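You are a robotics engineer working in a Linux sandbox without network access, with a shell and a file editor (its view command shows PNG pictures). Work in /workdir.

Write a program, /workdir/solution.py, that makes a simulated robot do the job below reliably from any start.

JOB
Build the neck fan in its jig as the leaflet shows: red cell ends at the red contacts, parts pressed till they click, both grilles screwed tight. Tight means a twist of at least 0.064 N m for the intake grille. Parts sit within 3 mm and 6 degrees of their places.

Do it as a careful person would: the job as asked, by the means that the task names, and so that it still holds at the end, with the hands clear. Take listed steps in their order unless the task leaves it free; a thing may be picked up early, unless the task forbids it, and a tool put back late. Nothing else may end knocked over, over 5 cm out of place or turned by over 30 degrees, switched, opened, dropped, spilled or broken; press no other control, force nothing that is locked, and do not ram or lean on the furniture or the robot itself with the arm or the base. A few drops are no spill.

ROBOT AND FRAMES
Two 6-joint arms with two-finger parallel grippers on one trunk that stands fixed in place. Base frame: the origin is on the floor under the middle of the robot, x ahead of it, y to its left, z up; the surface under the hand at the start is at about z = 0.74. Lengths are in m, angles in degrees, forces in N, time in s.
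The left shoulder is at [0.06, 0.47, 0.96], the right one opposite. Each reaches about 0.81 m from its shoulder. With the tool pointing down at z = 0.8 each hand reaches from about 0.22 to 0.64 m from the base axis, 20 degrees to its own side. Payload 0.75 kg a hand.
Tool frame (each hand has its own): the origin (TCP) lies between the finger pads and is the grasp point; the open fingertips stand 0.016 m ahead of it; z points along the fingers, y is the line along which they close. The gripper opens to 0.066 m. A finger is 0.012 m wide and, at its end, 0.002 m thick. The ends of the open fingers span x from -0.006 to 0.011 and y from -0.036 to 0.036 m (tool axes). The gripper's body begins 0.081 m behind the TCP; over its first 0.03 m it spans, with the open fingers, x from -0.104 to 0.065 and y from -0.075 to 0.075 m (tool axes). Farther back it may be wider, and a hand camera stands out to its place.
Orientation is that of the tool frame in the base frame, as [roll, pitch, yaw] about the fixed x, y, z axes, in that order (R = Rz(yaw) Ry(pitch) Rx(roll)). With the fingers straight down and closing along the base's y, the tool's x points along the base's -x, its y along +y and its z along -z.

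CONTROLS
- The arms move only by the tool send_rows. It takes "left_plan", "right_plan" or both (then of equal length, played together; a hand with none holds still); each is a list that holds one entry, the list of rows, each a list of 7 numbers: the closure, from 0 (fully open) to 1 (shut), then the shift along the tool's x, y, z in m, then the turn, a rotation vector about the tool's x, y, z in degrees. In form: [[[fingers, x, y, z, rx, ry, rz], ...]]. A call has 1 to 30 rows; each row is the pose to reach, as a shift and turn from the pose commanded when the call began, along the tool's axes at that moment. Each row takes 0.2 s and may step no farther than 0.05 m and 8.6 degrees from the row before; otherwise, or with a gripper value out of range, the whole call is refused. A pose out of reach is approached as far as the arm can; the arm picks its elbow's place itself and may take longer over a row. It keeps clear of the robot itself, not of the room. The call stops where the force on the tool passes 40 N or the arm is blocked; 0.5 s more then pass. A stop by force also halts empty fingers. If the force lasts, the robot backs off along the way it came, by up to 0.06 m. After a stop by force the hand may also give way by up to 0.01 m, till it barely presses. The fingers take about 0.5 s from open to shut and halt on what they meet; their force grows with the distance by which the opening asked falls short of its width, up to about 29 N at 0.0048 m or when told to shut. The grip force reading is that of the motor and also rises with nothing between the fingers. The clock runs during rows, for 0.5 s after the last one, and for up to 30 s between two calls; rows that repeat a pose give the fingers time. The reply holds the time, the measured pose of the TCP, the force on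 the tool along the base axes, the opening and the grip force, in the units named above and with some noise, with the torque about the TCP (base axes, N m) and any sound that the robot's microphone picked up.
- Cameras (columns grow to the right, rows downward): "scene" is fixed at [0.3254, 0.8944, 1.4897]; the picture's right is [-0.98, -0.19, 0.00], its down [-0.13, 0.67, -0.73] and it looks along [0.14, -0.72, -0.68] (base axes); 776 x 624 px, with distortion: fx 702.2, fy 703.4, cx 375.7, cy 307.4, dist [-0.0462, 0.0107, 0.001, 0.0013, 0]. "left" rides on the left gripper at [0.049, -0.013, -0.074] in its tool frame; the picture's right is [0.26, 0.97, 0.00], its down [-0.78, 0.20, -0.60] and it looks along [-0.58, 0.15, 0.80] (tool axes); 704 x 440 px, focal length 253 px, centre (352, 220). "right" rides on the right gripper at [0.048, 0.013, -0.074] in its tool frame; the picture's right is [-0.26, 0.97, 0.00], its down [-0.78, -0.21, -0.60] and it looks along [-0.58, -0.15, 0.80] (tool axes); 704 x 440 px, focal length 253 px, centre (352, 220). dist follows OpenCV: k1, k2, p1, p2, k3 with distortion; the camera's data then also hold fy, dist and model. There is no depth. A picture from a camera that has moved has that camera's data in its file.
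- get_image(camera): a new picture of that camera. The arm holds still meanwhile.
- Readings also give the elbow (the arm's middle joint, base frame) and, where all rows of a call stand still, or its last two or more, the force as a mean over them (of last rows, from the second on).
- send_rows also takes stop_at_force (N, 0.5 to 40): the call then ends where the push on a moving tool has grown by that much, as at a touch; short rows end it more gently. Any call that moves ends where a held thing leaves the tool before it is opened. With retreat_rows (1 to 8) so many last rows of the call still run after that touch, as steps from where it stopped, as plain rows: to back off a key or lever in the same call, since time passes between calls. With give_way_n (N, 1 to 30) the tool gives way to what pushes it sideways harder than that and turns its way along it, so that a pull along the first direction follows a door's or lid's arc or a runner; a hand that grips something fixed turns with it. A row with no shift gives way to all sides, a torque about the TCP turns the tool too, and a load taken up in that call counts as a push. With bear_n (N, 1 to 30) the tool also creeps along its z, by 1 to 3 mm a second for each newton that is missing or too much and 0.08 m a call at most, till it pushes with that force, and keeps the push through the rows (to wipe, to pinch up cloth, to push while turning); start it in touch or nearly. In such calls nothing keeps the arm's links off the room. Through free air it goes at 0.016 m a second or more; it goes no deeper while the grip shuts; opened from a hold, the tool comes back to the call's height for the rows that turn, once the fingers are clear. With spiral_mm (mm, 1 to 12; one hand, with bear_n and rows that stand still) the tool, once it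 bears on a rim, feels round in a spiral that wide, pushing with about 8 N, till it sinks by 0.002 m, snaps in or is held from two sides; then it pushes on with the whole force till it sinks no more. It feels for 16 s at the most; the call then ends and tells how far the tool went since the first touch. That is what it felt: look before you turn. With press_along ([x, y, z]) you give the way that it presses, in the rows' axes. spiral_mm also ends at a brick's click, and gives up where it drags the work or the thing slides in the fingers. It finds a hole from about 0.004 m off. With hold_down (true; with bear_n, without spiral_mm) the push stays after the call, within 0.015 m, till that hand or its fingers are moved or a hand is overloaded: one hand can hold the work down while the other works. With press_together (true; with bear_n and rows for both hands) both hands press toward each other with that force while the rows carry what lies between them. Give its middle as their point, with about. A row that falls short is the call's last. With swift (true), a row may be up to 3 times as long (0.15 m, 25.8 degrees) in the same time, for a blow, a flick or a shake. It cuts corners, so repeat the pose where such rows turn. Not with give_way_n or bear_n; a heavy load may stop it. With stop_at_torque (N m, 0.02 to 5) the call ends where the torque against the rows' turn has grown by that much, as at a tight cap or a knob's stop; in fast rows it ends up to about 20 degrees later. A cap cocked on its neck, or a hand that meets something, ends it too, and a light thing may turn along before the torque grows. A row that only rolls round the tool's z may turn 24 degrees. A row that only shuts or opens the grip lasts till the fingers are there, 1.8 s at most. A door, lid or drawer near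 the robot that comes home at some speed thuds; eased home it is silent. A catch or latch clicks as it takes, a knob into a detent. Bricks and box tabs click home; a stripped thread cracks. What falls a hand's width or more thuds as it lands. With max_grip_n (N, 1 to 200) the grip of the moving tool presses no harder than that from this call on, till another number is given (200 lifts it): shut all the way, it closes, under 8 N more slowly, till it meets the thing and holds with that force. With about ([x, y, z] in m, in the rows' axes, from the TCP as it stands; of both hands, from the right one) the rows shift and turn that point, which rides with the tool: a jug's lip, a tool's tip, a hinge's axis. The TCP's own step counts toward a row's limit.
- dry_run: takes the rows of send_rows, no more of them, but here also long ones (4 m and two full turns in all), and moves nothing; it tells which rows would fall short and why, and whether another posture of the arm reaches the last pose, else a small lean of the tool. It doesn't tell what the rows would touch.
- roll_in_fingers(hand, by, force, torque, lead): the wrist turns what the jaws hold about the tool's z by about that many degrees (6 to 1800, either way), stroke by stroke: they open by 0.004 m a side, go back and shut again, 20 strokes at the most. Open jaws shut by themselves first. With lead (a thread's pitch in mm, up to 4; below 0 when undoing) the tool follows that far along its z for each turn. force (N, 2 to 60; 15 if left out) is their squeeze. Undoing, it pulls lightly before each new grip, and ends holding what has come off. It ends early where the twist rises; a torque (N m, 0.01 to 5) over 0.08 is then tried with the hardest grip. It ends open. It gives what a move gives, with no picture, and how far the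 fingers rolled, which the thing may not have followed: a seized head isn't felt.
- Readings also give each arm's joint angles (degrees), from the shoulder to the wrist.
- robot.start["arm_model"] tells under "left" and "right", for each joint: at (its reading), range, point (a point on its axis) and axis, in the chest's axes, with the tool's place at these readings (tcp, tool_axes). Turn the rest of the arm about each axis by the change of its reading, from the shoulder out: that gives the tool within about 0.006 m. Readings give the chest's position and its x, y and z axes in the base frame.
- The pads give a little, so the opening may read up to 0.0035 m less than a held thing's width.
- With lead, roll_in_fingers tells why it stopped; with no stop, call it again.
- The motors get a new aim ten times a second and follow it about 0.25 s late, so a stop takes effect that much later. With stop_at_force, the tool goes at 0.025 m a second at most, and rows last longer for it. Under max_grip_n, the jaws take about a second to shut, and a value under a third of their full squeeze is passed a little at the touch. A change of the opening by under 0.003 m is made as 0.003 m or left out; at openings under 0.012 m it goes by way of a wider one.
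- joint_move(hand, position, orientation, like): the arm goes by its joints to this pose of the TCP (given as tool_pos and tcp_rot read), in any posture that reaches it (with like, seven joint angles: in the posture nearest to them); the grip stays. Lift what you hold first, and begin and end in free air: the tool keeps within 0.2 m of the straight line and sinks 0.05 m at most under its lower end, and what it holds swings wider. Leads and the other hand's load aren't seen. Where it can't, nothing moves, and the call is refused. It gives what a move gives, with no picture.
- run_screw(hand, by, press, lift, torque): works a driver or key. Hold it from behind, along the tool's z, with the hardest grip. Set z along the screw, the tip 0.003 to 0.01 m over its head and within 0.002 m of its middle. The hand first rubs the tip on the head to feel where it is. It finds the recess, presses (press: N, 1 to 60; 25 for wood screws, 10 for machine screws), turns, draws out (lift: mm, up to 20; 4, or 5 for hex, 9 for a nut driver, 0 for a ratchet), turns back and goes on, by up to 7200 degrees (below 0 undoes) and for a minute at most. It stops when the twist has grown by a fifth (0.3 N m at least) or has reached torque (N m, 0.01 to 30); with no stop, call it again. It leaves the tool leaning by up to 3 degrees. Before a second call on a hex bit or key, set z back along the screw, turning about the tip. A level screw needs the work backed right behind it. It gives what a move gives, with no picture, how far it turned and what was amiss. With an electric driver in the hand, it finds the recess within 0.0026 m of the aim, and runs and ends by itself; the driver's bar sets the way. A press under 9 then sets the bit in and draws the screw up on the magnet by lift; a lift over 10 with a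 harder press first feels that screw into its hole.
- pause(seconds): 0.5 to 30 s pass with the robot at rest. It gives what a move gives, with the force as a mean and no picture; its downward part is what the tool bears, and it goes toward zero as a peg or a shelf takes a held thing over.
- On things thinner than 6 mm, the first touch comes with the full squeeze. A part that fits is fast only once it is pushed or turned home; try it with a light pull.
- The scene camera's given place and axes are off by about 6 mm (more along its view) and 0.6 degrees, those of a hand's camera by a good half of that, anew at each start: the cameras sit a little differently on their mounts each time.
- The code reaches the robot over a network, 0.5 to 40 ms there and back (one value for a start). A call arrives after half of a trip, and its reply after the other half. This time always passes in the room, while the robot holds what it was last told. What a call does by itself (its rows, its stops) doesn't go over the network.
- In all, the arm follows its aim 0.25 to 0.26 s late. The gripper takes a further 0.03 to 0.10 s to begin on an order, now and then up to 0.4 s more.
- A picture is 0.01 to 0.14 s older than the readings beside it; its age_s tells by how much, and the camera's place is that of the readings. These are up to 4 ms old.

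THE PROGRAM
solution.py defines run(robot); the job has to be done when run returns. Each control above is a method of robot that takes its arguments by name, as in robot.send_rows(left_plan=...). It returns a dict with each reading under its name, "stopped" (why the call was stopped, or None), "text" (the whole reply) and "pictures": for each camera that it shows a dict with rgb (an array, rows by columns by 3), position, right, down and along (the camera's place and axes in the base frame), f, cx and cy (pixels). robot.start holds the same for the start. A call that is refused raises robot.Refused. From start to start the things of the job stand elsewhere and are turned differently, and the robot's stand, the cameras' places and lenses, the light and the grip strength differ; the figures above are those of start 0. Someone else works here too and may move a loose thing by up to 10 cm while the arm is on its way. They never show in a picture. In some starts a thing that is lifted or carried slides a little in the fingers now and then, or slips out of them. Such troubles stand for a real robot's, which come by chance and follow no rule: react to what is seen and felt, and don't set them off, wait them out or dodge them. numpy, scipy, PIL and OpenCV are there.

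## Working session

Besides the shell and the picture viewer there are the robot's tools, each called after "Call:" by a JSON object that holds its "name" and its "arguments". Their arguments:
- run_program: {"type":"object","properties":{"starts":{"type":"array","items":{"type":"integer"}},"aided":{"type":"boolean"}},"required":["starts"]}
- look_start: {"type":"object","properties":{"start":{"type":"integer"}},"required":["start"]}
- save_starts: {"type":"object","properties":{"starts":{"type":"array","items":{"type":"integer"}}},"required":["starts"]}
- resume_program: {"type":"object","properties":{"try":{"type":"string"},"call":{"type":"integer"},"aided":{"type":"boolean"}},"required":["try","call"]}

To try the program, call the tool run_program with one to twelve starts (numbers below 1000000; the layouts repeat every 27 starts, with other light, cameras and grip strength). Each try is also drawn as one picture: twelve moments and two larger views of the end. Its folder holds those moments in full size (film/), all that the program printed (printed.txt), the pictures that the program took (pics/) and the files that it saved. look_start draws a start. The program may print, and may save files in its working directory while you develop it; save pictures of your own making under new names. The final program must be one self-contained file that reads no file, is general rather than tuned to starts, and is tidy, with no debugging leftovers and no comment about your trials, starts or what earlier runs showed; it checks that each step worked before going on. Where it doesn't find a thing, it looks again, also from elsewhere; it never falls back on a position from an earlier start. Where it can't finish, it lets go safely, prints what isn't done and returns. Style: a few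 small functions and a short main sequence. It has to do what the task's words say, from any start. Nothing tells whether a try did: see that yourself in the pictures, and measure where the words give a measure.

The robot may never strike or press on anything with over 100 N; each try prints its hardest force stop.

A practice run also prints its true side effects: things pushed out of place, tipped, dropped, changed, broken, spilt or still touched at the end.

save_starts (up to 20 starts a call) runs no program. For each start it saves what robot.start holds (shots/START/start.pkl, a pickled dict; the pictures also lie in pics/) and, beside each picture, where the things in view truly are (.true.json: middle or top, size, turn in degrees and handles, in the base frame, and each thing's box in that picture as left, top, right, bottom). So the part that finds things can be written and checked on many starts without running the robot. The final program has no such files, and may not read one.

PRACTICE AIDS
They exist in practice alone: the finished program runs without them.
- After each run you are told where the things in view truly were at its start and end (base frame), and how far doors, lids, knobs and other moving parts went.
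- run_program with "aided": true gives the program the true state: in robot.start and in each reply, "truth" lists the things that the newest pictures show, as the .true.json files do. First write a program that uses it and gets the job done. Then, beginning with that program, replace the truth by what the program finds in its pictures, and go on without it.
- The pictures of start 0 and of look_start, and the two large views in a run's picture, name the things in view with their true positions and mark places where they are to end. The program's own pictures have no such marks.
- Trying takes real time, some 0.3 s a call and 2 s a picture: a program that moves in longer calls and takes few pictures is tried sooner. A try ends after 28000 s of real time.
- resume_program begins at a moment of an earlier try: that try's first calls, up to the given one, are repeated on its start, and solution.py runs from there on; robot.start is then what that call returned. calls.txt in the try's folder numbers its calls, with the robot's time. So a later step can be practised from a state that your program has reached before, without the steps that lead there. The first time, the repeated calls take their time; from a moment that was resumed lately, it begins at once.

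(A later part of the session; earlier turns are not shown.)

```bash
cd /workdir; cat src/a_geo.py src/b_models.py
```

```text
"""Builds the neck fan in its jig. Lengths are in mm and angles in degrees; z = 0 is the table top.

Parts are found by fitting small 3D models to the edges in the hand cameras' pictures. The jig
serves as the calibration target for both arms, and the fingertips for the cameras' mounts.
"""
import collections
import itertools

import cv2
import numpy as np
from numpy.linalg import inv, norm
from scipy.optimize import least_squares
from scipy.spatial.transform import Rotation


# ---------------------------------------------------------------- poses

def shift(x=0, y=0, z=0):
    T = np.eye(4)
    T[:3, 3] = x, y, z
    return T


def turn(axis, angle):
    """The turn about axis 0, 1 or 2; for an array of angles, an array of poses."""
    angle, i, j = np.radians(angle), (axis + 1) % 3, (axis + 2) % 3
    T = np.tile(np.eye(4), np.shape(angle) + (1, 1))
    T[..., i, i] = T[..., j, j] = np.cos(angle)
    T[..., j, i], T[..., i, j] = np.sin(angle), -np.sin(angle)
    return T


def to_twist(T):
    return np.concatenate([T[..., :3, 3], Rotation.from_matrix(T[..., :3, :3]).as_rotvec(degrees=True)], -1)


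def from_twist(v):
    T = shift(*v[:3])
    T[:3, :3] = Rotation.from_rotvec(v[3:], degrees=True).as_matrix()
    return T


def apply(T, points):
    return np.asarray(points) @ np.swapaxes(T[..., :3, :3], -1, -2) + (T[:3, 3] if T.ndim == 2 else T[..., None, :3, 3])


def unit(v):
    return v / (norm(v, axis=-1, keepdims=True) + 1e-12)


def level(T):
    """The pose on the table below T, with T's heading."""
    return shift(*T[:2, 3]) @ turn(2, np.degrees(np.arctan2(T[1, 0], T[0, 0])))


def lean(T):
    """The angle between a pose's z axis and the vertical."""
    return np.degrees(np.arccos(np.minimum(np.abs(T[..., 2, 2]), 1)))


def apart(A, B):
    return norm(A[:2, 3] - B[:2, 3])


# ---------------------------------------------------------------- shapes

class Shape:
    """Coloured triangles and their edges, each edge with the normals on its two sides."""

    def __init__(self, faces, colours, edges, sides, sharp):
        self.faces, self.colours, self.edges, self.sides, self.sharp = faces, colours, edges, sides, sharp

    def __add__(self, other):
        return Shape(*(np.concatenate(pair) for pair in zip(vars(self).values(), vars(other).values())))

    def __radd__(self, zero):
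        return self

    def at(self, T):
        return Shape(apply(T, self.faces), self.colours, apply(T, self.edges), self.sides @ T[:3, :3].T, self.sharp)

    def only_edges(self, keep):
        return Shape(self.faces, self.colours, self.edges[keep], self.sides[keep], self.sharp[keep])


def loft(rings, colour):
    """The skin over a row of closed rings, with one colour in all or one for each band."""
    A = np.asarray(rings, float)
    B, (m, n) = np.roll(A, -1, 1), A.shape[:2]
    colour = np.broadcast_to(np.reshape(colour, (-1, 1, 3)).astype(float), (m - 1, n, 3))
    normal = unit(np.cross(B[1:] - A[:-1], A[1:] - B[:-1]))
    padded = np.concatenate([-normal[:1], normal, -normal[-1:]])
    faces = np.concatenate([np.stack([A[:-1], B[:-1], B[1:]], 2), np.stack([A[:-1], B[1:], A[1:]], 2)]).reshape(-1, 3, 3)
    edges = np.concatenate([np.stack([A, B], 2), np.stack([A[:-1], A[1:]], 2)]).reshape(-1, 2, 3)
    sides = np.concatenate([np.stack([padded[:-1], padded[1:]], 2),
                            np.stack([np.roll(normal, 1, 1), normal], 2)]).reshape(-1, 2, 3)
    sharp = (sides[:, 0] * sides[:, 1]).sum(1) < 0.75
    sharp[n:(m - 1) * n] |= (colour[1:] != colour[:-1]).any(2).ravel()
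    solid = norm(np.cross(faces[:, 1] - faces[:, 0], faces[:, 2] - faces[:, 0]), axis=1) > 1e-6
    shape = Shape(faces[solid], np.concatenate([colour, colour]).reshape(-1, 3)[solid], edges, sides, sharp)
    return shape.only_edges(norm(edges[:, 1] - edges[:, 0], axis=1) > 1e-6)


def stack(levels, colour):
    """The skin over a row of (outline, height)."""
    return loft([np.c_[outline, np.full(len(outline), z)] for outline, z in levels], colour)


def arc(r, start=0, end=345, n=24, x=0, y=0):
    a = np.radians(np.linspace(start, end, n))
    return np.c_[x + r * np.cos(a), y + r * np.sin(a)]


def oblong(dx, dy, x=0, y=0):
    return np.array([[1, -1], [1, 1], [-1, 1], [-1, -1]]) * [dx / 2, dy / 2] + [x, y]


def lathe(profile, colour, x=0, y=0, n=24):
    return stack([(arc(r, 0, 360 - 360 / n, n, x, y), z) for r, z in profile], colour)


def prism(outline, low, high, colour):
    middle = 0 * outline + outline.mean(0)
    return stack([(middle, low), (outline, low), (outline, high), (middle, high)], colour)


def patch(outline, z, colour):
    """A flat mark that faces up."""
    return stack([(outline, z + 0.05), (0 * outline + outline.mean(0), z + 0.05)], colour)


def from_above(shape, low, high, cell):
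    """Heights and colours of a shape seen from above, between two corners; rows run along y."""
    image = np.zeros((*np.ceil((high - low) / cell).astype(int)[::-1], 4), np.float32) + np.float32([0, *TABLE])
    A, B, C = shape.faces.transpose(1, 0, 2)
    tops, upward = shape.faces[:, :, 2].max(1), unit(np.cross(B - A, C - A))[:, 2]
    corners = np.int32(((shape.faces[:, :, :2] - low) / cell - 0.5) * 16)
    for k in sorted(np.flatnonzero(upward > 0.05), key=tops.__getitem__):
        cv2.fillConvexPoly(image, corners[k], (tops[k], *shape.colours[k] * (0.55 + 0.45 * upward[k])), shift=4)
    return image[..., 0], image[..., 1:]


# ---------------------------------------------------------------- the things, each in its own frame

TABLE, FOAM, PLATE, DARK = (45, 100, 82), (75, 70, 66), (205, 190, 180), (30, 32, 32)
BLUE, RED, BRASS, STEEL = (175, 200, 225), (220, 50, 45), (170, 140, 40), (150, 165, 180)
SHINE, WHITE, COPPER, GREY = (215, 210, 205), (240, 235, 228), (170, 70, 25), (150, 148, 150)
ORANGE, PURPLE, NAVY, GREEN = (250, 160, 60), (150, 90, 200), (45, 80, 165), (15, 80, 25)


def pod(inset):
    return np.r_[arc(31 - inset, 85.2, 274.8, 19), arc(21 - inset, -85.2, 85.2, 13, x=120)]


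def curved_bar(ends, low, high, colour, x):
    """A bar round the point x; ends are the angles at which its inner, middle and outer lines end."""
    lines = np.stack([arc(r, -end, end, 21, x) for r, end in zip((54.1, 66, 78.3), ends)], 1)
    lines = np.r_[lines[:1, [1, 1, 1]], lines, lines[-1:, [1, 1, 1]]]
    return loft([np.r_[np.c_[line, [high] * 3], np.c_[line, [low] * 3][::-1]] for line in lines], colour)


def shell_shape():
    """The shell as it lies in the jig. Its frame, on the table midway between the shafts, is the world's."""
    one = stack([(pod(0), 15.6), (pod(0), 16.9), (pod(2.4), 16.9), (pod(1.2), 19.9), (pod(4.2), 19.9),
                 (pod(4.2), 11.3), (0 * pod(0) + [50, 0], 11.3)], BLUE)
    one += prism(oblong(2.2, 12, 102), 11.3, 24, RED) + prism(oblong(2.2, 12, 33.75), 11.3, 24, STEEL)
    one += lathe([(3.45, 11.3), (3.45, 21), (1.9, 21), (1.9, 36), (1.25, 41.4), (0, 41.4)],
                 [BRASS, BRASS, STEEL, SHINE, SHINE], n=12)
    for side in (1, -1):
        one += sum(prism(oblong(4, 2.6, x, side * 10.9), 11.3, 20.3, BLUE) for x in (43.9, 91.9))
        one += lathe([(3, 11.3), (3, 16.1), (1.3, 16.1), (1.3, 20.5), (0, 20.5)], BLUE, 118.8, side * 8.8, 12)
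    band = curved_bar((65.3, 65, 68.6), 15.6, 22.5, BLUE, 119.6)
    band += sum(lathe([(3, 22.5), (3, 28), (0, 28)], BLUE, 170.2, y, 12) for y in (42.5, -42.5))
    return one.at(shift(y=66)) + one.at(shift(y=-66)) + band


def jig_shape():
    plate, foam = oblong(263.8, 249.1, 83), oblong(245.8, 211.4, 83)
    return stack([(plate, 0), (plate, 8), (foam, 8), (foam, 16), (oblong(223, 189, 83), 11), (oblong(0, 0, 83), 11)],
                 [PLATE, PLATE, FOAM, FOAM, FOAM])


def leaflet_shape():
    """A sheet that leans back from the middle of its foot."""
    rings = [[(z / 2, 210, z), (z / 2 + 1, 210, z), (z / 2 + 1, -210, z), (z / 2, -210, z)][::-1] for z in range(0, 266, 24)]
    return loft(rings, WHITE)


def board_shape(colour):
    holes = sum(patch(arc(1.8, 0, 330, 12, y=y), 0, DARK) for y in (8.85, -8.85))
    return prism(oblong(19.1, 23), 0, 1.5, colour) + holes.at(shift(z=1.5)) + holes.at(turn(1, 180))


def cover_shape(opening):
    middle = 0 * pod(0) + [50, 0]
    body = stack([(middle, 0), (pod(0), 0), (pod(0), 15.5), (pod(0.65), 18.3), (middle, 18.3)], BLUE)
    return body + patch(arc(18.4, 0, 348.75, 32), 18.3, (50, 75, 75)) + patch(opening, 18.3, DARK)


def finger_shape(opening):
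    """Both fingers in the tool's frame; only the edges near their tips are exact."""
    tip = [(8.45, 0, 16.4), (8.45, 0.6, 16.4), (-2, 0.6, 16.4), (-2, 0, 16.4)]
    rings = np.array([[(36, 7, -62), (38, 42, -62), (-15, 42, -62), (-29, 7, -62)],
                      [(23, 4.9, -36), (18.5, 24.7, -36), (-12, 24.7, -36), (-20.2, 4.9, -36)],
                      tip, [np.mean(tip, 0)] * 4]) + [0, opening / 2 + 0.15, 0]
    pair = loft(rings, DARK) + loft(rings[:, ::-1] * [1, -1, 1], DARK)
    return pair.only_edges(pair.edges[:, :, 2].max(1) > 0)


def hand_points(opening):
    """Points in the tool's frame: close together on the fingertips, farther apart on the rest of the hand."""
    tips = [(x, side * (opening / 2 + y), 16.4 - back) for side in (1, -1) for back in range(0, 41, 4)
            for x in np.linspace(-2 - 0.35 * back, 8.5 + 0.28 * back, 3 + back // 8) for y in (0.1 * back, 0.6 + 0.47 * back)]
    blocks = [((-20, 23), (-25 - opening / 2, 25 + opening / 2), -36), ((-29, 38), (-42 - opening / 2, 42 + opening / 2), -62),
              ((-25, 25), (-78, 78), -81), ((40, 68), (-27, 27), -66), ((-106, 72), (-27, 27), -88), ((-60, 60), (-50, 50), -170)]
    body = [(x, y, z) for xs, ys, z in blocks for x in np.linspace(*xs, 4) for y in np.linspace(*ys, 5)]
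    return np.array(tips), np.array(body)


def hold(x, y, z, yaw, tilt):
    """The tool's pose in a part's frame, with the middle of the fingertips at x, y, z."""
    return shift(x, y, z) @ turn(2, yaw) @ turn(1, -tilt) @ DOWN @ inv(TIP)


class Kind:
    """A sort of part: its shape, the angle after which it is alike again (0 if round) and where it can be pinched.

    Each pinch is (x, y, z, yaw, width). Rests are its poses on the table, spins the turns that make no difference.
    """

    def __init__(self, shape, period, pinches, rests=(np.eye(4),), spins=None, tilts=range(-40, 41, 8), frame=np.eye(4)):
        self.shape, self.period, self.rests = shape, period, rests
        self.spins = turn(2, np.arange(0, 360, period or 15)) if spins is None else spins
        self.holds = [(inv(frame) @ hold(x, y, z + 3 * abs(np.sin(np.radians(tilt))), yaw, tilt), width)
                      for x, y, z, yaw, width in pinches for tilt in tilts]
        self.radius = norm(shape.faces[..., :2], axis=-1).max()


DOWN, TIP = turn(1, 180), shift(3.2, 0, 16.4)
SHELL, JIG, LEAFLET = shell_shape(), jig_shape(), leaflet_shape()
MOTOR = lathe([(0, 0), (11.15, 0), (11.15, 9.5), (9.7, 9.5), (9.7, 9), (5.5, 9), (5.5, 9.5), (4, 9.5), (4, 0.1), (0, 0.1)],
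              [DARK, (60, 70, 65), SHINE, COPPER, COPPER, COPPER, SHINE, DARK, DARK])
IMPELLER = lathe([(0, 0), (22, 0), (22.1, 18.6), (19.6, 18.6), (19.6, 11.5), (2, 11.5), (0, 11.5)], [WHITE] * 5 + [DARK], n=32)
CELL = lathe([(0, -32.3), (9.1, -32.3), (9.1, 21.5), (9.1, 32.3), (4, 32.3), (0, 32.3)], [STEEL, PURPLE, RED, RED, STEEL])
SWITCH = board_shape([GREEN, (70, 140, 75), (95, 155, 100)]) + prism(oblong(12, 12), 1.5, 11.5, (45, 42, 42)) + lathe([(2.05, 11.5), (2.05, 25.6), (0, 25.6)], WHITE, n=12)
SOCKET = board_shape(NAVY) + prism(oblong(9.2, 11.3), 1.5, 15.9, [SHINE, (60, 80, 115), SHINE]) + patch(oblong(2.6, 8), 15.9, (80, 80, 80))
GRILLE = lathe([(0, 0), (23.6, 0), (23.6, 9.6), (19.1, 9.6), (5.5, 9.6), (0, 9.6)], [GREY] * 3 + [(70, 75, 75), GREY], n=32)
COVER_PINCHES = [(x, 0, 6, yaw, 62.2 - x / 6) for x in (35, 55, 80) for yaw in (0, 180)]
TOPPLED = shift(z=6) @ turn(1, -108) @ shift(z=-13)
KINDS = {
    'motor': Kind(MOTOR, 0, [(0, 0, 4.5, 0, 22.3)]),
    'impeller': Kind(IMPELLER, 0, [(0, 0, 11, 0, 44.2)]),
    'cell': Kind(CELL.at(turn(1, 90)), 360, [(0, 0, -4, yaw, 18.2) for yaw in (0, 180)], [shift(z=14.5), shift(z=9.1)], turn(0, np.arange(-24, 25, 12))),
    'switch board': Kind(SWITCH, 180, [(0, 0, 4.5, 0, 12), (0, 0, 4.5, 90, 12)], [TOPPLED, np.eye(4)]),
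    'charge board': Kind(SOCKET, 180, [(0, 0, 7, 0, 11.3), (0, 0, 7, 90, 9.2)]),
    'socket cover': Kind(cover_shape(oblong(5, 10.6, 119.4)), 360, COVER_PINCHES),
    'button cover': Kind(cover_shape(arc(3.9, x=119.4)), 360, COVER_PINCHES),
    'grille': Kind(GRILLE, 0, [(-1.5, 0, 4, 0, 47.2)]),
    'pad': Kind(curved_bar((69.3, 69, 72.5), 0, 13.5, GREY, -66), 360,
                [(*arc(66, a, a, 1, -66)[0], 4, a + yaw, 24.2) for a in range(-48, 49, 16) for yaw in (90, -90)]),
    'button': Kind(lathe([(0, 0), (7.1, 0), (7.1, 8.8), (6.3, 9.6), (0, 9.6)], ORANGE), 0, [(0, 0, 3, 0, 14.2)]),
}

# A toppled switch board is pinched by its plate. It is carried as it lies, or let go leaning, so that it settles upright.
LYING, RIGHTING = (Kind(SWITCH, 360, [(11.5, 0, 6.5, yaw, 23) for yaw in (0, 180)], [rest], tilts=range(-48, 49, 8), frame=TOPPLED)
                   for rest in (TOPPLED, shift(z=5.5) @ turn(1, -30)))

# The leaflet's steps: each part with its place in the shell.
STEPS = [('motor', 0, 66, 11.3), ('motor', 0, -66, 11.3), ('impeller', 0, 66, 12.8), ('impeller', 0, -66, 12.8),
         ('cell', 67.9, 66, 20.7), ('cell', 67.9, -66, 20.7),
         ('switch board', 118.8, -66, 16.1), ('charge board', 118.8, 66, 16.1),
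         ('socket cover', 0, 66, 17.3), ('button cover', 0, -66, 17.3), ('grille', 0, 66, 35.7), ('grille', 0, -66, 35.7),
         ('pad', 185.6, 0, 22.5), ('button', 118.8, -66, 35.5)]
```

```bash
cd /workdir; cat src/c_vision.py src/d_arm.py
```

```text
# ---------------------------------------------------------------- fitting shapes to pictures

class View:
    """A picture, evened out in brightness, with the camera's pose as the arm's model gives it."""

    def __init__(self, picture, pose, hand):
        rgb = picture['rgb'].astype(np.float32)
        green = rgb[..., 1][rgb[..., 1] > 1.25 * rgb[..., 0] + 5]
        self.rgb = rgb * (np.clip(TABLE[1] / np.median(green), 0.7, 1.5) if green.size > 5000 else 1)
        self.f, self.centre = picture['f'], np.array([picture['cx'], picture['cy']]) - 0.5
        self.size, self.pose, self.hand = np.array(rgb.shape[1::-1]), pose, hand

    def project(self, points):
        return points[..., :2] / points[..., 2:] * self.f + self.centre

    def rays(self, uv):
        return np.concatenate([(uv - self.centre) / self.f, np.ones_like(uv[..., :1])], -1)

    def colours(self, uv):
        return cv2.remap(self.rgb, uv.astype(np.float32), None, cv2.INTER_LINEAR, borderMode=cv2.BORDER_REPLICATE)


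def cast(view, scene, uv):
    """Depth and shaded colour that the scene (in the camera's frame) gives at these pixels."""
    A, B, C = scene.faces.transpose(1, 0, 2)
    volume, corners = (A * np.cross(B, C)).sum(1), view.project(scene.faces)
    aside = (corners.max(1) < uv.min(0)).any(1) | (corners.min(1) > uv.max(0)).any(1)
    ahead = scene.faces[:, :, 2] > 0
    front = np.flatnonzero((volume < 0) & ahead.any(1) & ~(aside & ahead.all(1)))
    A, B, C, volume = A[front], B[front], C[front], volume[front]
    walls = [np.cross(P, Q).T.astype(np.float32) for P, Q in ((A, B), (B, C), (C, A))]
    shade = 0.55 + 0.45 * np.clip(unit(np.cross(B - A, C - A)) @ view.pose[2, :3], -0.3, 1)
    paint = np.r_[scene.colours[front] * shade[:, None], [TABLE]]
    rays, depth, face = view.rays(uv).astype(np.float32), np.full(len(uv), 2000.), np.full(len(uv), -1)
    for k in range(0, len(uv), 512):
        a, b, c = (rays[k:k + 512] @ wall for wall in walls)
        i, j = np.nonzero(np.maximum(np.maximum(a, b), c) <= 0)
        t = volume[j] / (a[i, j] + b[i, j] + c[i, j] - 1e-12)
        order = np.argsort(-t)
        depth[k + i[order]], face[k + i[order]] = t[order], j[order]
    return depth, paint[face]


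def visible_edges(view, shape, T, others, count):
    """Points on the edges that the shape shows at T: own coordinates, pixels, normals, contrasts."""
    seen = shape.at(T)
    facing = (seen.sides * seen.edges[:, :1]).sum(2) < 0
    live = np.flatnonzero(np.where(seen.sharp, facing.any(1), facing[:, 0] != facing[:, 1]))
    a, b = shape.edges[live, 0], shape.edges[live, 1]
    length = norm(b - a, axis=1) * view.f / np.maximum(norm(seen.edges[live].mean(1), axis=1), 30)
    total = np.cumsum(length)
    marks = np.arange(0, total[-1], max(1.0, total[-1] / count))
    k = np.searchsorted(total, marks)
    own = a[k] + (b - a)[k] * ((total[k] - marks) / length[k])[:, None]
    points = apply(T, own)
    uv = view.project(points)
    normal = unit((view.project(apply(T, own + 0.01 * unit(b - a)[k])) - uv)[:, ::-1] * [1, -1])
    ok = (points[:, 2] > 15) & (uv > 3).all(1) & (uv < view.size - 4).all(1)
    own, z, uv, normal = own[ok], points[ok, 2], uv[ok], normal[ok]
    if not ok.any():
        return own, uv, normal, own
    depth, paint = cast(view, seen + others if others else seen, np.r_[uv, uv + normal, uv - normal])
    depth, (_, outer, inner) = depth.reshape(3, -1), paint.reshape(3, -1, 3)
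    ok = (depth[0] > z - 0.4) & (depth[1:].min(0) > z - 6) & (norm(outer - inner, axis=1) > 25)
    return own[ok], uv[ok], normal[ok], (outer - inner)[ok]


def colour_steps(view, uv, normal, contrast, reach):
    """Places and strengths of the steps along the normals whose colours change the expected way."""
    s = np.arange(-reach - 1, reach + 1.1, 0.5)
    grid, side = uv[:, None] + s[:, None] * normal[:, None], normal[:, None, ::-1] * [1, -1]
    line = sum(view.colours(grid + k * side) for k in (-1, 0, 1)) / 3
    slope = line[:, 3:] - line[:, :-3]
    along = (slope * unit(contrast)[:, None]).sum(2)
    power = along - 0.5 * np.sqrt(np.maximum((slope ** 2).sum(2) - along ** 2, 0))
    a, b, c = power[:, :-2], power[:, 1:-1], power[:, 2:]
    peak = (b >= a) & (b > c) & (b > 5)
    strength = np.where(peak, b, 0)
    where = s[2:-3] + 0.25 + np.where(peak, 0.25 * (c - a) / (2 * b - a - c + 1e-6), 0)
    return where, strength / (strength.max(1, keepdims=True) + 20)


def nearest_step(where, strength, at, sigma):
    weight = strength ** 2 * np.exp(-0.5 * ((where - at[:, None]) / sigma) ** 2)
    total = weight.sum(1) + 1e-9
    return (weight * where).sum(1) / total - at, total / (total + 0.06)


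def fit(view, shape, frame, spread, others=None, reaches=(8, 3), count=400, start=np.eye(4)):
    """Moves the shape from the given frame (world) until its edges meet those of the picture.

    spread holds the doubt in each of the frame's six freedoms; a seventh unknown is how far bright
    areas bleed into dark ones. Returns the new frame, the share of edges met and the covariance.
    """
    origin, move, bleed = inv(view.pose) @ frame, start, 0
    others = sum(S for S in (view.hand, others and others.at(inv(view.pose))) if S)
    info = prior = np.diag(1 / np.square([*spread, 0.3]))
    for reach in reaches:
        own, uv, normal, contrast = visible_edges(view, shape, origin @ move, others, count)
        if len(own) < 12:
            return frame @ move, 0, inv(prior)[:6, :6]
        where, strength = colour_steps(view, uv, normal, contrast, reach)
        trust, darkward = np.minimum(norm(contrast, axis=1) / 120, 1), np.clip(contrast.sum(1) / -250, -1, 1)
        for sigma in np.geomspace(reach / 2, max(reach / 8, 0.6), 8):
            T = origin @ move
            points = apply(T, own)
            at = ((view.project(points) - uv) * normal).sum(1) + bleed * darkward
            miss, met = nearest_step(where, strength, at, sigma)
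            pull = np.c_[normal, -(normal * points[:, :2]).sum(1) / points[:, 2]] * view.f / points[:, 2:] @ T[:3, :3]
            J = np.c_[pull, np.radians(np.cross(own, pull)), darkward]
            W = J.T * met * trust / sigma ** 2 * min(0.5, 100 / len(own))
            info = W @ J + prior
            step = np.linalg.solve(info, W @ miss - prior @ [*to_twist(move), bleed])
            move, bleed = move @ from_twist(step[:6]), bleed + step[6]
    return frame @ move, (met * trust).sum() / trust.sum(), inv(info)[:6, :6]


def covered(view, shape):
    """The pixels that the fingers and the given shape (world) cover, with a margin."""
    u, v = np.meshgrid(*(np.arange(1.5, n, 4) for n in view.size))
    scene = view.hand + shape.at(inv(view.pose)) if shape else view.hand
    mask = cast(view, scene, np.c_[u.ravel(), v.ravel()])[0].reshape(u.shape) < 2000
    return cv2.resize(cv2.dilate(np.uint8(mask), np.ones((3, 3))), view.size, interpolation=cv2.INTER_NEAREST) > 0


def search(view, shape, span, hidden, centre, radius):
    """(score, pose) wherever the flattened picture is like the shape from above, turned within the span of angles."""
    points = shape.faces.reshape(-1, 3)
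    low, high, height = points.min(0)[:2] - 5, points.max(0)[:2] + 5, min(0.8 * points[:, 2].max(), 16)
    cell = np.clip(max(high - low) / 60, 1.25, 4)
    count = np.ceil((high - low) / cell).astype(int)
    template = cv2.resize(from_above(shape, low, low + count * cell, cell / 3)[1].copy(), count, interpolation=cv2.INTER_AREA)
    image = np.where(hidden[..., None], np.float32(TABLE), view.rgb)
    half = int((radius + max(high - low) / 2) / cell)
    grain = np.float32(np.indices((2 * half, 2 * half, 3)).sum(0) % 2 * 16 - 8)
    K = np.array([[view.f, 0, view.centre[0]], [0, view.f, view.centre[1]], [0, 0, 1]])
    found = []
    for yaw in np.arange(0, max(span, 1), np.clip(1100 / max(high - low), 6, 20)):
        plane = shift(*centre) @ turn(2, yaw - span / 2) @ shift(-half * cell, -half * cell)
        H = K @ (inv(view.pose) @ plane @ shift(z=height))[:3, [0, 1, 3]] * [cell, cell, 1]
        flat = cv2.warpPerspective(image, H, (2 * half, 2 * half), flags=cv2.INTER_LINEAR | cv2.WARP_INVERSE_MAP, borderValue=TABLE)
        score = cv2.matchTemplate(flat + grain, template, cv2.TM_CCOEFF_NORMED)
        for j, i in np.argwhere((score > 0.4) & (score >= cv2.dilate(score, np.ones((15, 15))))):
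            found.append((score[j, i], plane @ shift(*((np.array([i, j]) - 0.5) * cell - low))))
    best = []
    for score, pose in sorted(found, key=lambda item: -item[0]):
        if len(best) < 4 and all(apart(pose, other) > 20 for _, other in best):
            best.append((score, pose))
    return best


def likeness(view, shape, others=None):
    """How well the picture's colours agree with a shape (world): 1 if alike, 0 if it shows only the ground."""
    seen = shape.at(inv(view.pose))
    corners = view.project(seen.faces.reshape(-1, 3))
    low, high = np.clip(corners.min(0) - 4, 0, view.size - 1), np.clip(corners.max(0) + 4, 0, view.size - 1)
    uv = np.dstack(np.meshgrid(*np.linspace(low, high, 40).T)).reshape(-1, 2)
    (depth, paint), colours = cast(view, seen, uv), view.colours(uv[None])[0]
    behind, ground = cast(view, view.hand + others.at(inv(view.pose)) if others else view.hand, uv)
    on, off = depth < behind, (depth >= 2000) & (behind >= 2000)
    bias = np.median(colours[off], 0) - TABLE if off.sum() > 50 else 0
    found, wanted = (colours - ground - bias * (behind >= 2000)[:, None])[on], (paint - ground)[on]
    return 2 * (found * wanted).sum() / ((found ** 2).sum() + (wanted ** 2).sum() + 1)


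def slot_share(view, pose):
    """About 0.85 if the opening at a cover's narrow end is a slot across it, about 0.5 if it is round."""
    grid = np.dstack(np.meshgrid(*[np.arange(-9, 9.1, 0.5)] * 2, [18.3])).reshape(37, 37, 3)
    light = view.colours(view.project(apply(inv(view.pose) @ pose @ shift(119.4), grid))).sum(2)
    moments = cv2.moments(np.maximum(light.min() + 0.55 * (np.median(light) - light.min()) - light, 0))
    return moments['mu02'] / (moments['mu02'] + moments['mu20'] + 1e-9)


def detect(view, name, hidden, centre, radius):
    """(score, name, pose) for whatever looks like such a part on the table."""
    kind, found = KINDS[name], []
    for rest in kind.rests:
        shape = kind.shape.at(rest)
        for score, place in search(view, shape, 360 if lean(rest) > 45 else kind.period, hidden, centre, radius):
            place, quality, _ = fit(view, shape, place, [5, 5, 1, 0.5, 0.5, 8 if kind.period else 0.1], JIG, (5, 3), 150)
            if 'cover' in name and (slot_share(view, place) > 0.66) != (name == 'socket cover'):
                quality /= 2
            found.append((score * quality * likeness(view, shape.at(place), JIG), name, place @ rest))
    return found


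def mosaic(views):
    """The table as one picture from far above, put together from the views; black where none shows it."""
    top = View({'rgb': np.zeros((350, 275, 3)), 'f': 2500, 'cx': 125, 'cy': 175}, shift(z=1e4) @ turn(0, 180), None)
    ground, layers = apply(top.pose, 1e4 * top.rays(np.dstack(np.meshgrid(*map(np.arange, top.size))))), []
    for view in views:
        points = apply(inv(view.pose), ground)
        uv = view.project(points).astype(np.float32)
        hidden = cv2.remap(np.uint8(covered(view, None)), uv, None, cv2.INTER_NEAREST, borderValue=1)
        hidden |= (points[..., 2] < 50) | (norm(points, axis=2) > 700)
        layers.append(np.ma.masked_array(view.colours(uv), np.dstack([hidden] * 3)))
    top.rgb = np.ma.median(np.ma.stack(layers), 0).filled(0).astype(np.float32)
    return top


# ---------------------------------------------------------------- the arms

SIGN = {'left': -1, 'right': 1}
MOUNT = {'left': shift(48.5, -13, -74) @ turn(2, 75.17) @ turn(0, -36.63),
         'right': shift(48.5, 13, -74) @ turn(2, 104.83) @ turn(0, -36.63)}
TABLE_Z = 740
PARKED = np.array([15, -10, 115, 0, 75, 15])
LOWEST, HIGHEST = np.array([-170, -100, 20, -170, 22, -168]), np.array([170, 66, 170, 170, 122, 168])


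def forward(side, q):
    """The tool's pose for six joint angles."""
    s = SIGN[side]
    arm = shift(60, -470 * s, 220) @ turn(2, s * q[0]) @ turn(1, q[1]) @ shift(60, 0, 300) @ turn(1, q[2] - 90)
    return arm @ shift(300) @ turn(0, s * q[3]) @ turn(1, q[4]) @ turn(0, s * q[5]) @ shift(199.7) @ turn(1, 90)


def inverse(side, T):
    """The joint angles for a pose or an array of poses; beyond its reach the elbow's angle is 11."""
    s, upper = SIGN[side], np.hypot(60, 300)
    x, y, z = np.moveaxis(T[..., :3, 3] - 199.7 * T[..., :3, 2] - [60, -470 * s, 220], -1, 0)
    bend = np.arccos(np.clip((x * x + y * y + z * z - upper ** 2 - 300 ** 2) / (600 * upper), -1, 1))
    swing, crank = np.degrees(np.arctan2(y, x)), np.degrees(np.arctan(0.2))
    lift = np.degrees(np.arctan2(np.hypot(x, y), z) - np.arctan2(300 * np.sin(bend), upper + 300 * np.cos(bend))) - crank
    elbow = np.degrees(bend) + crank
    W = turn(1, 90 - lift - elbow) @ turn(2, -swing) @ T @ turn(1, -90)
    wrist = np.degrees([s * np.arctan2(W[..., 1, 0], -W[..., 2, 0]), np.arccos(np.clip(W[..., 0, 0], -1, 1)),
                        s * np.arctan2(W[..., 0, 1], W[..., 0, 2])])
    return np.stack([s * swing, lift, elbow, *wrist], -1)


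class Arm:
    """One arm. Its poses are true ones in the world: the readings, corrected by what its camera saw."""

    DOUBT = np.array([1, 1.5, 1.5, 2.5, 2.5, 2.5, 30, 30, 2, 0.2, 0.2, 5, 0.5, 0.5, 0.5, 0.2, 0.2, 0.2])

    def __init__(self, robot, side):
        self.robot, self.side, self.closure, self.load, self.grip = robot, side, 0.0, None, None
        self.mount, self.stand, self.errors, self.sightings = MOUNT[side], shift(-420, -60), np.zeros(18), []
        self.read(robot.start)

    def read(self, reply):
        T = shift(*np.multiply(reply[self.side + '_tool_pos'], 1000) - [0, 0, TABLE_Z])
        T[:3, :3] = Rotation.from_euler('xyz', reply[self.side + '_tcp_rot'], degrees=True).as_matrix()
        self.q, self.opening = inverse(self.side, T), 1000 * reply[self.side + '_gripper_width']
        self.force, self.reply = np.array(reply[self.side + '_force']), reply

    def model(self, q, errors):
        """The errors are six joint offsets, a twist of the arm's stand and a twist of its hand."""
        return from_twist(errors[6:12]) @ self.stand @ forward(self.side, (q + errors[:6]).T) @ from_twist(errors[12:])

    @property
    def tool(self):
        return self.model(self.q, self.errors)

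    def joints(self, T):
        before, after = from_twist(self.errors[6:12]) @ self.stand, from_twist(self.errors[12:])
        return inverse(self.side, inv(before) @ T @ inv(after)) - self.errors[:6]

    def reaches(self, T):
        q = self.joints(T)
        return ((q > LOWEST) & (q < HIGHEST)).all(-1)

    def learn(self, q, camera, covariance):
        """Adds a measured camera pose and fits the arm's errors to all of them."""
        floor = np.diag(np.square([0.5, 0.5, 0.5, 0.15, 0.15, 0.15]))
        self.sightings.append((q, camera, np.linalg.cholesky(inv(4 * covariance + floor)).T))
        qs, cameras, weights = map(np.array, zip(*self.sightings))

        def misses(errors):
            miss = to_twist(cameras @ inv(self.model(qs, errors) @ self.mount))
            return np.r_[(weights @ miss[..., None]).ravel(), errors / self.DOUBT]
        self.errors = least_squares(misses, self.errors, loss='soft_l1', f_scale=2, xtol=1e-4, ftol=1e-4).x

    def view(self, picture, q, opening):
        return View(picture, self.model(q, self.errors) @ self.mount, finger_shape(opening).at(inv(self.mount)))

    def photograph(self):
        reply = self.robot.get_image(camera=self.side)
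        return reply['pictures'][self.side], self.q, self.opening

    def find_mount(self):
        """Measures where the camera sits from where it sees the fingertips."""
        upright = turn(0, 180)
        view = View(self.photograph()[0], upright @ MOUNT[self.side], None)
        tool, quality, _ = fit(view, finger_shape(self.opening), upright, [3, 3, 3, 0.2, 0.2, 0.2], reaches=(30, 10, 4, 3))
        self.mount = inv(tool) @ view.pose
        return quality > 0.75

    def aim(self, target, distance, yaw, tilt):
        """The tool pose from which the target shows in the clear upper part of the picture."""
        T = turn(2, yaw) @ turn(1, -tilt) @ DOWN
        return shift(*(target - apply(T @ self.mount, distance * unit(np.array([0, -0.4, 1]))))) @ T

    def rows(self, moves, **options):
        plan = [[self.closure, *(np.divide(move, [1000, 1000, 1000, 1, 1, 1])).tolist()] for move in moves]
        self.read(self.robot.send_rows(**{self.side + '_plan': [plan]}, **options))

    def open_to(self, opening, **options):
        self.closure = float(np.clip(1 - opening / 66, 0, 1))
        self.rows(np.zeros((3, 6)), **options)

    def swing(self, q):
        """Goes to these joint angles, through free air."""
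        goal = forward(self.side, q)
        self.read(self.robot.joint_move(hand=self.side, position=((goal[:3, 3] + [0, 0, TABLE_Z]) / 1000).tolist(),
                                        orientation=Rotation.from_matrix(goal[:3, :3]).as_euler('xyz', degrees=True).tolist(),
                                        like=np.insert(q, 2, 0).tolist()))

    def change(self, angles, count=2):
        """Adds these joint angles to the commanded ones."""
        move = to_twist(inv(forward(self.side, self.q)) @ forward(self.side, self.q + angles))
        self.rows(np.linspace(0, move, count + 1)[1:])

    def step(self, T):
        """Makes good the way from where the tool is to T."""
        self.change(self.joints(T) - self.q, min(int(norm((T - self.tool)[:3, 3]) / 4 + norm(self.joints(T) - self.q)) + 2, 30))

    def creep(self, T, drop):
        """Sinks a little and steers the fingertips over T. The big joints stick, so only the wrist steers."""
        steering = np.eye(6)[[1, 3, 4, 5]]
        poses = np.r_[self.model(self.q + steering, self.errors), [T]] @ TIP
        here = self.tool @ TIP
        *effects, miss = np.c_[poses[:, :3, 3] - here[:3, 3], to_twist(poses @ inv(here))[:, 5]]
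        self.change(np.linalg.solve(np.transpose(effects), [*0.7 * miss[:2], -drop, 0.5 * miss[3]]) @ steering)

    def wind(self, axis, angle, **options):
        """Turns the hand clockwise round an upright axis."""
        poses = shift(*axis) @ turn(2, np.linspace(0, -angle, int(angle / 8.2) + 2)[1:]) @ shift(*-axis) @ self.tool
        self.rows(to_twist(inv(forward(self.side, self.q)) @ forward(self.side, self.joints(poses).T)), **options)

    def miss(self, T):
        """Where the fingertips are, counted from where they would be at T."""
        return ((self.tool - T) @ TIP)[:3, 3]

    def bear(self, force, rows=8, **options):
        """Presses straight down."""
        self.rows(np.zeros((rows, 6)), bear_n=force, press_along=(-self.tool[2, :3]).tolist(), **options)
```

```bash
cd /workdir; cat src/e_bench.py src/f_survey.py
```

```text
# ---------------------------------------------------------------- the bench and the ways across it

HOVER, PLAY, SURE = 65, 10, 0.36
Leg = collections.namedtuple('Leg', 'arm source grip width target final')


class Trouble(Exception):
    """A step that did not work."""


class Part:
    def __init__(self, name, *place):
        self.name, self.kind, self.goal = name, KINDS[name], shift(*place)
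        self.pose, self.fitted = None, False

    @property
    def shape(self):
        return self.kind.shape.at(self.pose)


class Relief:
    """The heights of whatever stands on the table, grown sideways by 1, 6 and 15 mm."""

    LOW, HIGH = np.array([-550, -750]), np.array([650, 750])

    def __init__(self, shape):
        heights = from_above(shape, self.LOW, self.HIGH, 1)[0].copy()
        self.fine, self.near, self.wide = (cv2.dilate(heights, np.ones((2 * r + 1, 2 * r + 1))) for r in (1, 6, 15))

    def gap(self, heights, points):
        """The least height of each set of points above the relief."""
        i, j = np.moveaxis(np.clip(points[..., :2] - self.LOW, 0, self.HIGH - self.LOW - 1).astype(int), -1, 0)
        return (points[..., 2] - heights[j, i]).min(-1)


def strain(arm, poses, opening, relief):
    """How awkward each of these tool poses is to come down to; infinite if out of reach or obstructed."""
    q, cost = arm.joints(poses), np.full(poses.shape[:-2], np.inf)
    ok = arm.reaches(poses) & arm.reaches(shift(z=HOVER) @ poses)
    T, (tips, body) = poses[ok], hand_points(opening)
    room, tips = relief.gap(relief.wide, apply(T, body)), apply(T, tips)
    gaze = np.degrees(np.arccos(-T[:, 2, :3] @ unit(TIP[:3, 3] - arm.mount[:3, 3])))
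    posture = (lean(T) / 25) ** 2 + (gaze / 55) ** 4 + (np.maximum(55 - q[ok][:, 2], 0) / 20) ** 2 + (q[ok][:, 5] / 160) ** 4
    crowding = 1.5 * (relief.gap(relief.near, tips) < 0) + np.clip(1 - room / 25, 0, 1)
    cost[ok] = np.where((relief.gap(relief.fine, tips) > 0.3) & (room > 5), posture + crowding, np.inf)
    return cost


def cheapest(arms, kind, sources, targets, onward, relief, care):
    """For each source pose, the cost of the best leg to any target plus its onward cost; and that leg for the first."""
    costs, best = np.full(len(sources), np.inf), None
    near = np.argsort(onward)[:300]
    starts, ends = sources[:, None] @ kind.spins, targets[near, None] @ kind.spins
    for arm, (grip, width) in itertools.product(arms, kind.holds):
        if not arm.reaches(starts @ grip).any():
            continue
        placing = care * strain(arm, ends @ grip, width + PLAY / 2, relief) + onward[near, None]
        if placing.min() < costs.max():
            picking = 0.5 * strain(arm, starts @ grip, width + PLAY, relief)
            if picking[0].min() + placing.min() < costs[0]:
                best = Leg(arm, starts[0, picking[0].argmin()], grip, width, ends.reshape(-1, 4, 4)[placing.argmin()], len(targets) == 1)
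            costs = np.minimum(costs, picking.min(1) + placing.min())
    return costs, best


class Bench:
    def __init__(self, robot):
        self.arms = [Arm(robot, side) for side in SIGN]
        self.parts = [Part(*step) for step in STEPS]
        self.furniture, self.top = JIG, None

    def relief(self, without=None):
        return Relief(sum([self.furniture, SHELL] + [p.shape for p in self.parts if p.pose is not None and p is not without]))

    def assembly(self):
        return sum([SHELL] + [p.shape for p in self.parts if p.fitted])

    def spots(self, kind, period, relief):
        """Poses on the table in which a part has room around it."""
        red, green, blue = np.moveaxis(self.top.rgb, -1, 0)
        bare = cv2.morphologyEx(np.uint8((green > red + 10) & (green > blue - 5)), cv2.MORPH_CLOSE, np.ones((5, 5)))
        places = np.array([shift(x, y) @ turn(2, yaw) for x in range(-175, 200, 50) for y in range(-400, 401, 50)
                           for yaw in range(0, period or 1, 45)])
        points = kind.shape.faces.reshape(-1, 3) * [1, 1, 0]
        low, high = points.min(0) - 14, points.max(0) + 14
        ground = apply(places, [(x, y, 0) for x in np.linspace(low[0], high[0], 9) for y in np.linspace(low[1], high[1], 5)])
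        u, v = np.moveaxis(self.top.project(apply(inv(self.top.pose), ground)).astype(int), -1, 0)
        return places[(relief.gap(relief.wide, ground) >= 0) & bare[v, u].all(1)]

    def route(self, part):
        """The next leg of the part's best way: straight to its place, or by way of free spots on the table."""
        relief, toppled = self.relief(without=part), lean(part.pose) > 45
        spots = self.spots(part.kind, 360 if toppled else part.kind.period, relief)
        targets, onward, legs = part.goal[None], np.zeros(1), []
        stages = [(part.kind, part.kind.rests[-1])] * 2 + ([(RIGHTING, TOPPLED), (LYING, TOPPLED)] if toppled else [(part.kind, part.kind.rests[-1])])
        for k, (kind, rest) in enumerate(stages):
            costs, leg = cheapest(self.arms, kind, np.r_[[part.pose], spots @ rest], spots @ kind.rests[-1] if k else targets,
                                  onward, relief, 0.5 if k else 1)
            legs.append((costs[0], leg))
            onward = np.minimum(costs[1:] + 1.5, onward if k and kind is part.kind else np.inf)
            if min(cost for cost, _ in legs) <= onward.min():
                break
        cost, leg = min(legs, key=lambda item: item[0])
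        if leg is None:
            raise Trouble('no hand can take it to its place')
        self.cost = cost
        return leg

    def travel(self, arm, goal):
        """Goes to these joint angles by the most direct way that clears everything; the other arm stands aside."""
        for other in self.arms:
            if other is not arm and np.abs(other.q - PARKED).max() > 10:
                self.travel_alone(other, PARKED)
        self.travel_alone(arm, goal)

    def travel_alone(self, arm, goal):
        relief, points = self.relief(without=arm.load), np.concatenate(hand_points(arm.opening))[::2]
        if arm.load:
            points = np.r_[points, apply(inv(arm.grip), arm.load.kind.shape.faces.mean(1))]

        def room(path):
            qs = np.concatenate([np.linspace(a, b, 25) for a, b in zip([arm.q] + path, path)])
            return min(relief.gap(relief.wide, apply(arm.model(qs, arm.errors), points)).min(), 18)
        ends = np.array([arm.q, goal])
        raised = [arm.joints(shift(z=z) @ arm.model(ends, arm.errors)).clip(LOWEST, HIGHEST) for z in (30, 80)]
        tucked = np.where([1, 0, 0, 1, 0, 1], ends, PARKED)
        for q in max(([*way, goal] for way in [[], *raised, tucked]), key=room):
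            for stage in np.linspace(arm.q, q, int(np.abs(q - arm.q).max() / 60) + 2)[1:]:
                arm.swing(stage)

    def look_at(self, arm, target, distance=310, yaws=range(-60, 61, 20)):
        """A shot of a point from the handiest pose, or None if the arm cannot get it into view."""
        poses = np.array([arm.aim(np.array(target), distance, yaw, tilt) for yaw in yaws for tilt in (-15, 0, 15, 30)])
        cost = strain(arm, shift(z=-40) @ poses, 66, self.relief())
        if cost.min() < np.inf:
            self.travel(arm, arm.joints(poses[cost.argmin()]))
            return arm.photograph()


# ---------------------------------------------------------------- looking around

def sight_jig(arm, shot):
    """Looks for the jig in a shot, and corrects the arm's model by it."""
    view, jig = arm.view(*shot), JIG + SHELL
    guesses = [np.eye(4)] + [pose for _, pose in search(view, jig, 360, covered(view, None), (80, 0), 260)[:2]]
    frame, quality, covariance = max((fit(view, jig, guess, [20, 20, 10, 4, 4, 4], reaches=(20, 10, 4, 3), count=800)
                                      for guess in guesses), key=lambda result: result[1])
    if quality > 0.72:
        if not arm.sightings:
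            arm.stand = inv(level(frame)) @ arm.stand
        arm.learn(shot[1], inv(frame) @ view.pose, covariance)


def calibrate(bench, arm):
    """Finds the jig and takes it in from several sides; returns the shots."""
    shots, s = [], SIGN[arm.side]
    for x, y in ((40, 0), (40, 150), (40, -150), (-60, 0), (120, 0)):
        if not arm.sightings:
            shots.append(bench.look_at(arm, (x, y, 0), 350, [20 * s]))
            if shots[-1]:
                sight_jig(arm, shots[-1])
    for x, yaw, distance in ((70, 0, 330), (70, 70, 270), (70, -50, 270), (60, 30, 220), (100, 100, 330), (40, -20, 250)):
        if 0 < len(arm.sightings) < 5:
            shots.append(bench.look_at(arm, (x, -20 * s, 0), distance, [yaw * s]))
            if shots[-1]:
                sight_jig(arm, shots[-1])
    if len(arm.sightings) < 2:
        raise Trouble('the jig was not found')
    return [arm.view(*shot) for shot in shots if shot]


def find_furniture(bench, views):
    """The jig, the robot's trunk and the leaflet."""
    top, foot = mosaic(views), patch(oblong(60, 420, 30), 0, WHITE) + patch(oblong(110, 470, 5), -0.02, TABLE)
    guesses = [pose for _, pose in search(top, foot, 96, top.rgb.max(2) == 0, (330, 0), 150)[:2]]
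    fits = [fit(view, LEAFLET, guess, [15, 15, 0.5, 0.1, 0.1, 4], reaches=(15, 6, 3)) for view in views for guess in guesses]
    sure = [(np.trace(covariance) / quality ** 8, k) for k, (_, quality, covariance) in enumerate(fits) if quality > 0.7]
    leaflet = [fits[min(sure)[1]][0]] if sure else guesses
    return sum([JIG, prism(oblong(300, 1300, 15), 0, 95, DARK).at(bench.arms[0].stand)] + [LEAFLET.at(pose) for pose in leaflet])


def overlaps(name, pose, other_name, other_pose):
    """Whether two finds are too close to be two things."""
    a, b = (apply(T, KINDS[n].shape.faces.mean(1)[::3])[:, :2] for n, T in ((name, pose), (other_name, other_pose)))
    return any(cv2.pointPolygonTest(cv2.convexHull(np.float32(p)), q.mean(0).tolist(), True) > -3 for p, q in ((a, b), (b, a)))


def finds_in(bench, view, names, centre=None, radius=280):
    """Whatever the view shows of these kinds of part, within the arms' reach."""
    if centre is None:
        ray = view.pose[:3, :3] @ [0, -0.3, 1]
        centre = (view.pose[:3, 3] - ray * view.pose[2, 3] / ray[2])[:2]
    hidden = covered(view, bench.furniture)
    return [find for name in names for find in detect(view, name, hidden, centre, radius)
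            if find[0] > 0.05 and abs(find[2][1, 3] - bench.arms[0].stand[1, 3]) < 640]


def distinct(finds, known):
    """The best find at each place, best first, apart from the places of the known parts."""
    kept = [(1, part.name, part.pose) for part in known]
    for find in sorted(finds, key=lambda find: -find[0] - KINDS[find[1]].radius / 1000):
        if not any(overlaps(*find[1:], *other[1:]) for other in kept):
            kept.append(find)
    return kept[len(known):]


def look_closer(bench, name, pose, distance=190):
    """What the nearer arm finds of this kind around a doubtful place."""
    for arm in sorted(bench.arms, key=lambda arm: apart(pose, arm.stand @ shift(60, -470 * SIGN[arm.side]))):
        shot = bench.look_at(arm, pose[:3, 3], distance, range(-120, 121, 20))
        if shot:
            return finds_in(bench, arm.view(*shot), [name], pose[:2, 3], 120)
    return []


def survey(bench, views=()):
    """Looks over the whole table and gives a pose to each part that has none."""
    views, missing = list(views), [part for part in bench.parts if part.pose is None]
    known, names = [part for part in bench.parts if part.pose is not None], list(dict.fromkeys(part.name for part in missing))
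    for arm in sorted(bench.arms, key=lambda arm: -np.abs(arm.q - PARKED).max()):
        for x, y in ((-140, 110), (0, 220), (170, 230), (200, 420), (40, 420), (-120, 380)):
            shot = bench.look_at(arm, (x, -y * SIGN[arm.side], 0))
            views += [arm.view(*shot)] if shot else []
    bench.top = bench.top or mosaic(views)
    finds = [find for view in views for find in finds_in(bench, view, names)]
    for name in names:
        parts = [part for part in missing if part.name == name]
        for score, _, pose in [find for find in distinct(finds, known) if find[1] == name][:len(parts) + 5]:
            if score < SURE and sum(find[0] > SURE and find[1] == name for find in distinct(finds, known)) < len(parts):
                finds += look_closer(bench, name, pose)
        poses = [pose for score, other, pose in distinct(finds, known) if other == name and score > 0.2][:len(parts)]
        for part, pose in zip(parts, sorted(poses, key=lambda pose: -pose[1, 3])):
            part.pose = pose


def get_bearings(bench):
    for arm in bench.arms:
        arm.swing(PARKED)
    views = []
    for arm in bench.arms:
        for swing in (0, 25, 50):
            if arm.find_mount():
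                break
            arm.swing(PARKED + [swing, 10, -10, 0, 0, 0])
        arm.stand = bench.arms[0].stand
        views += calibrate(bench, arm)
    bench.furniture = find_furniture(bench, views)
    survey(bench, views)
```

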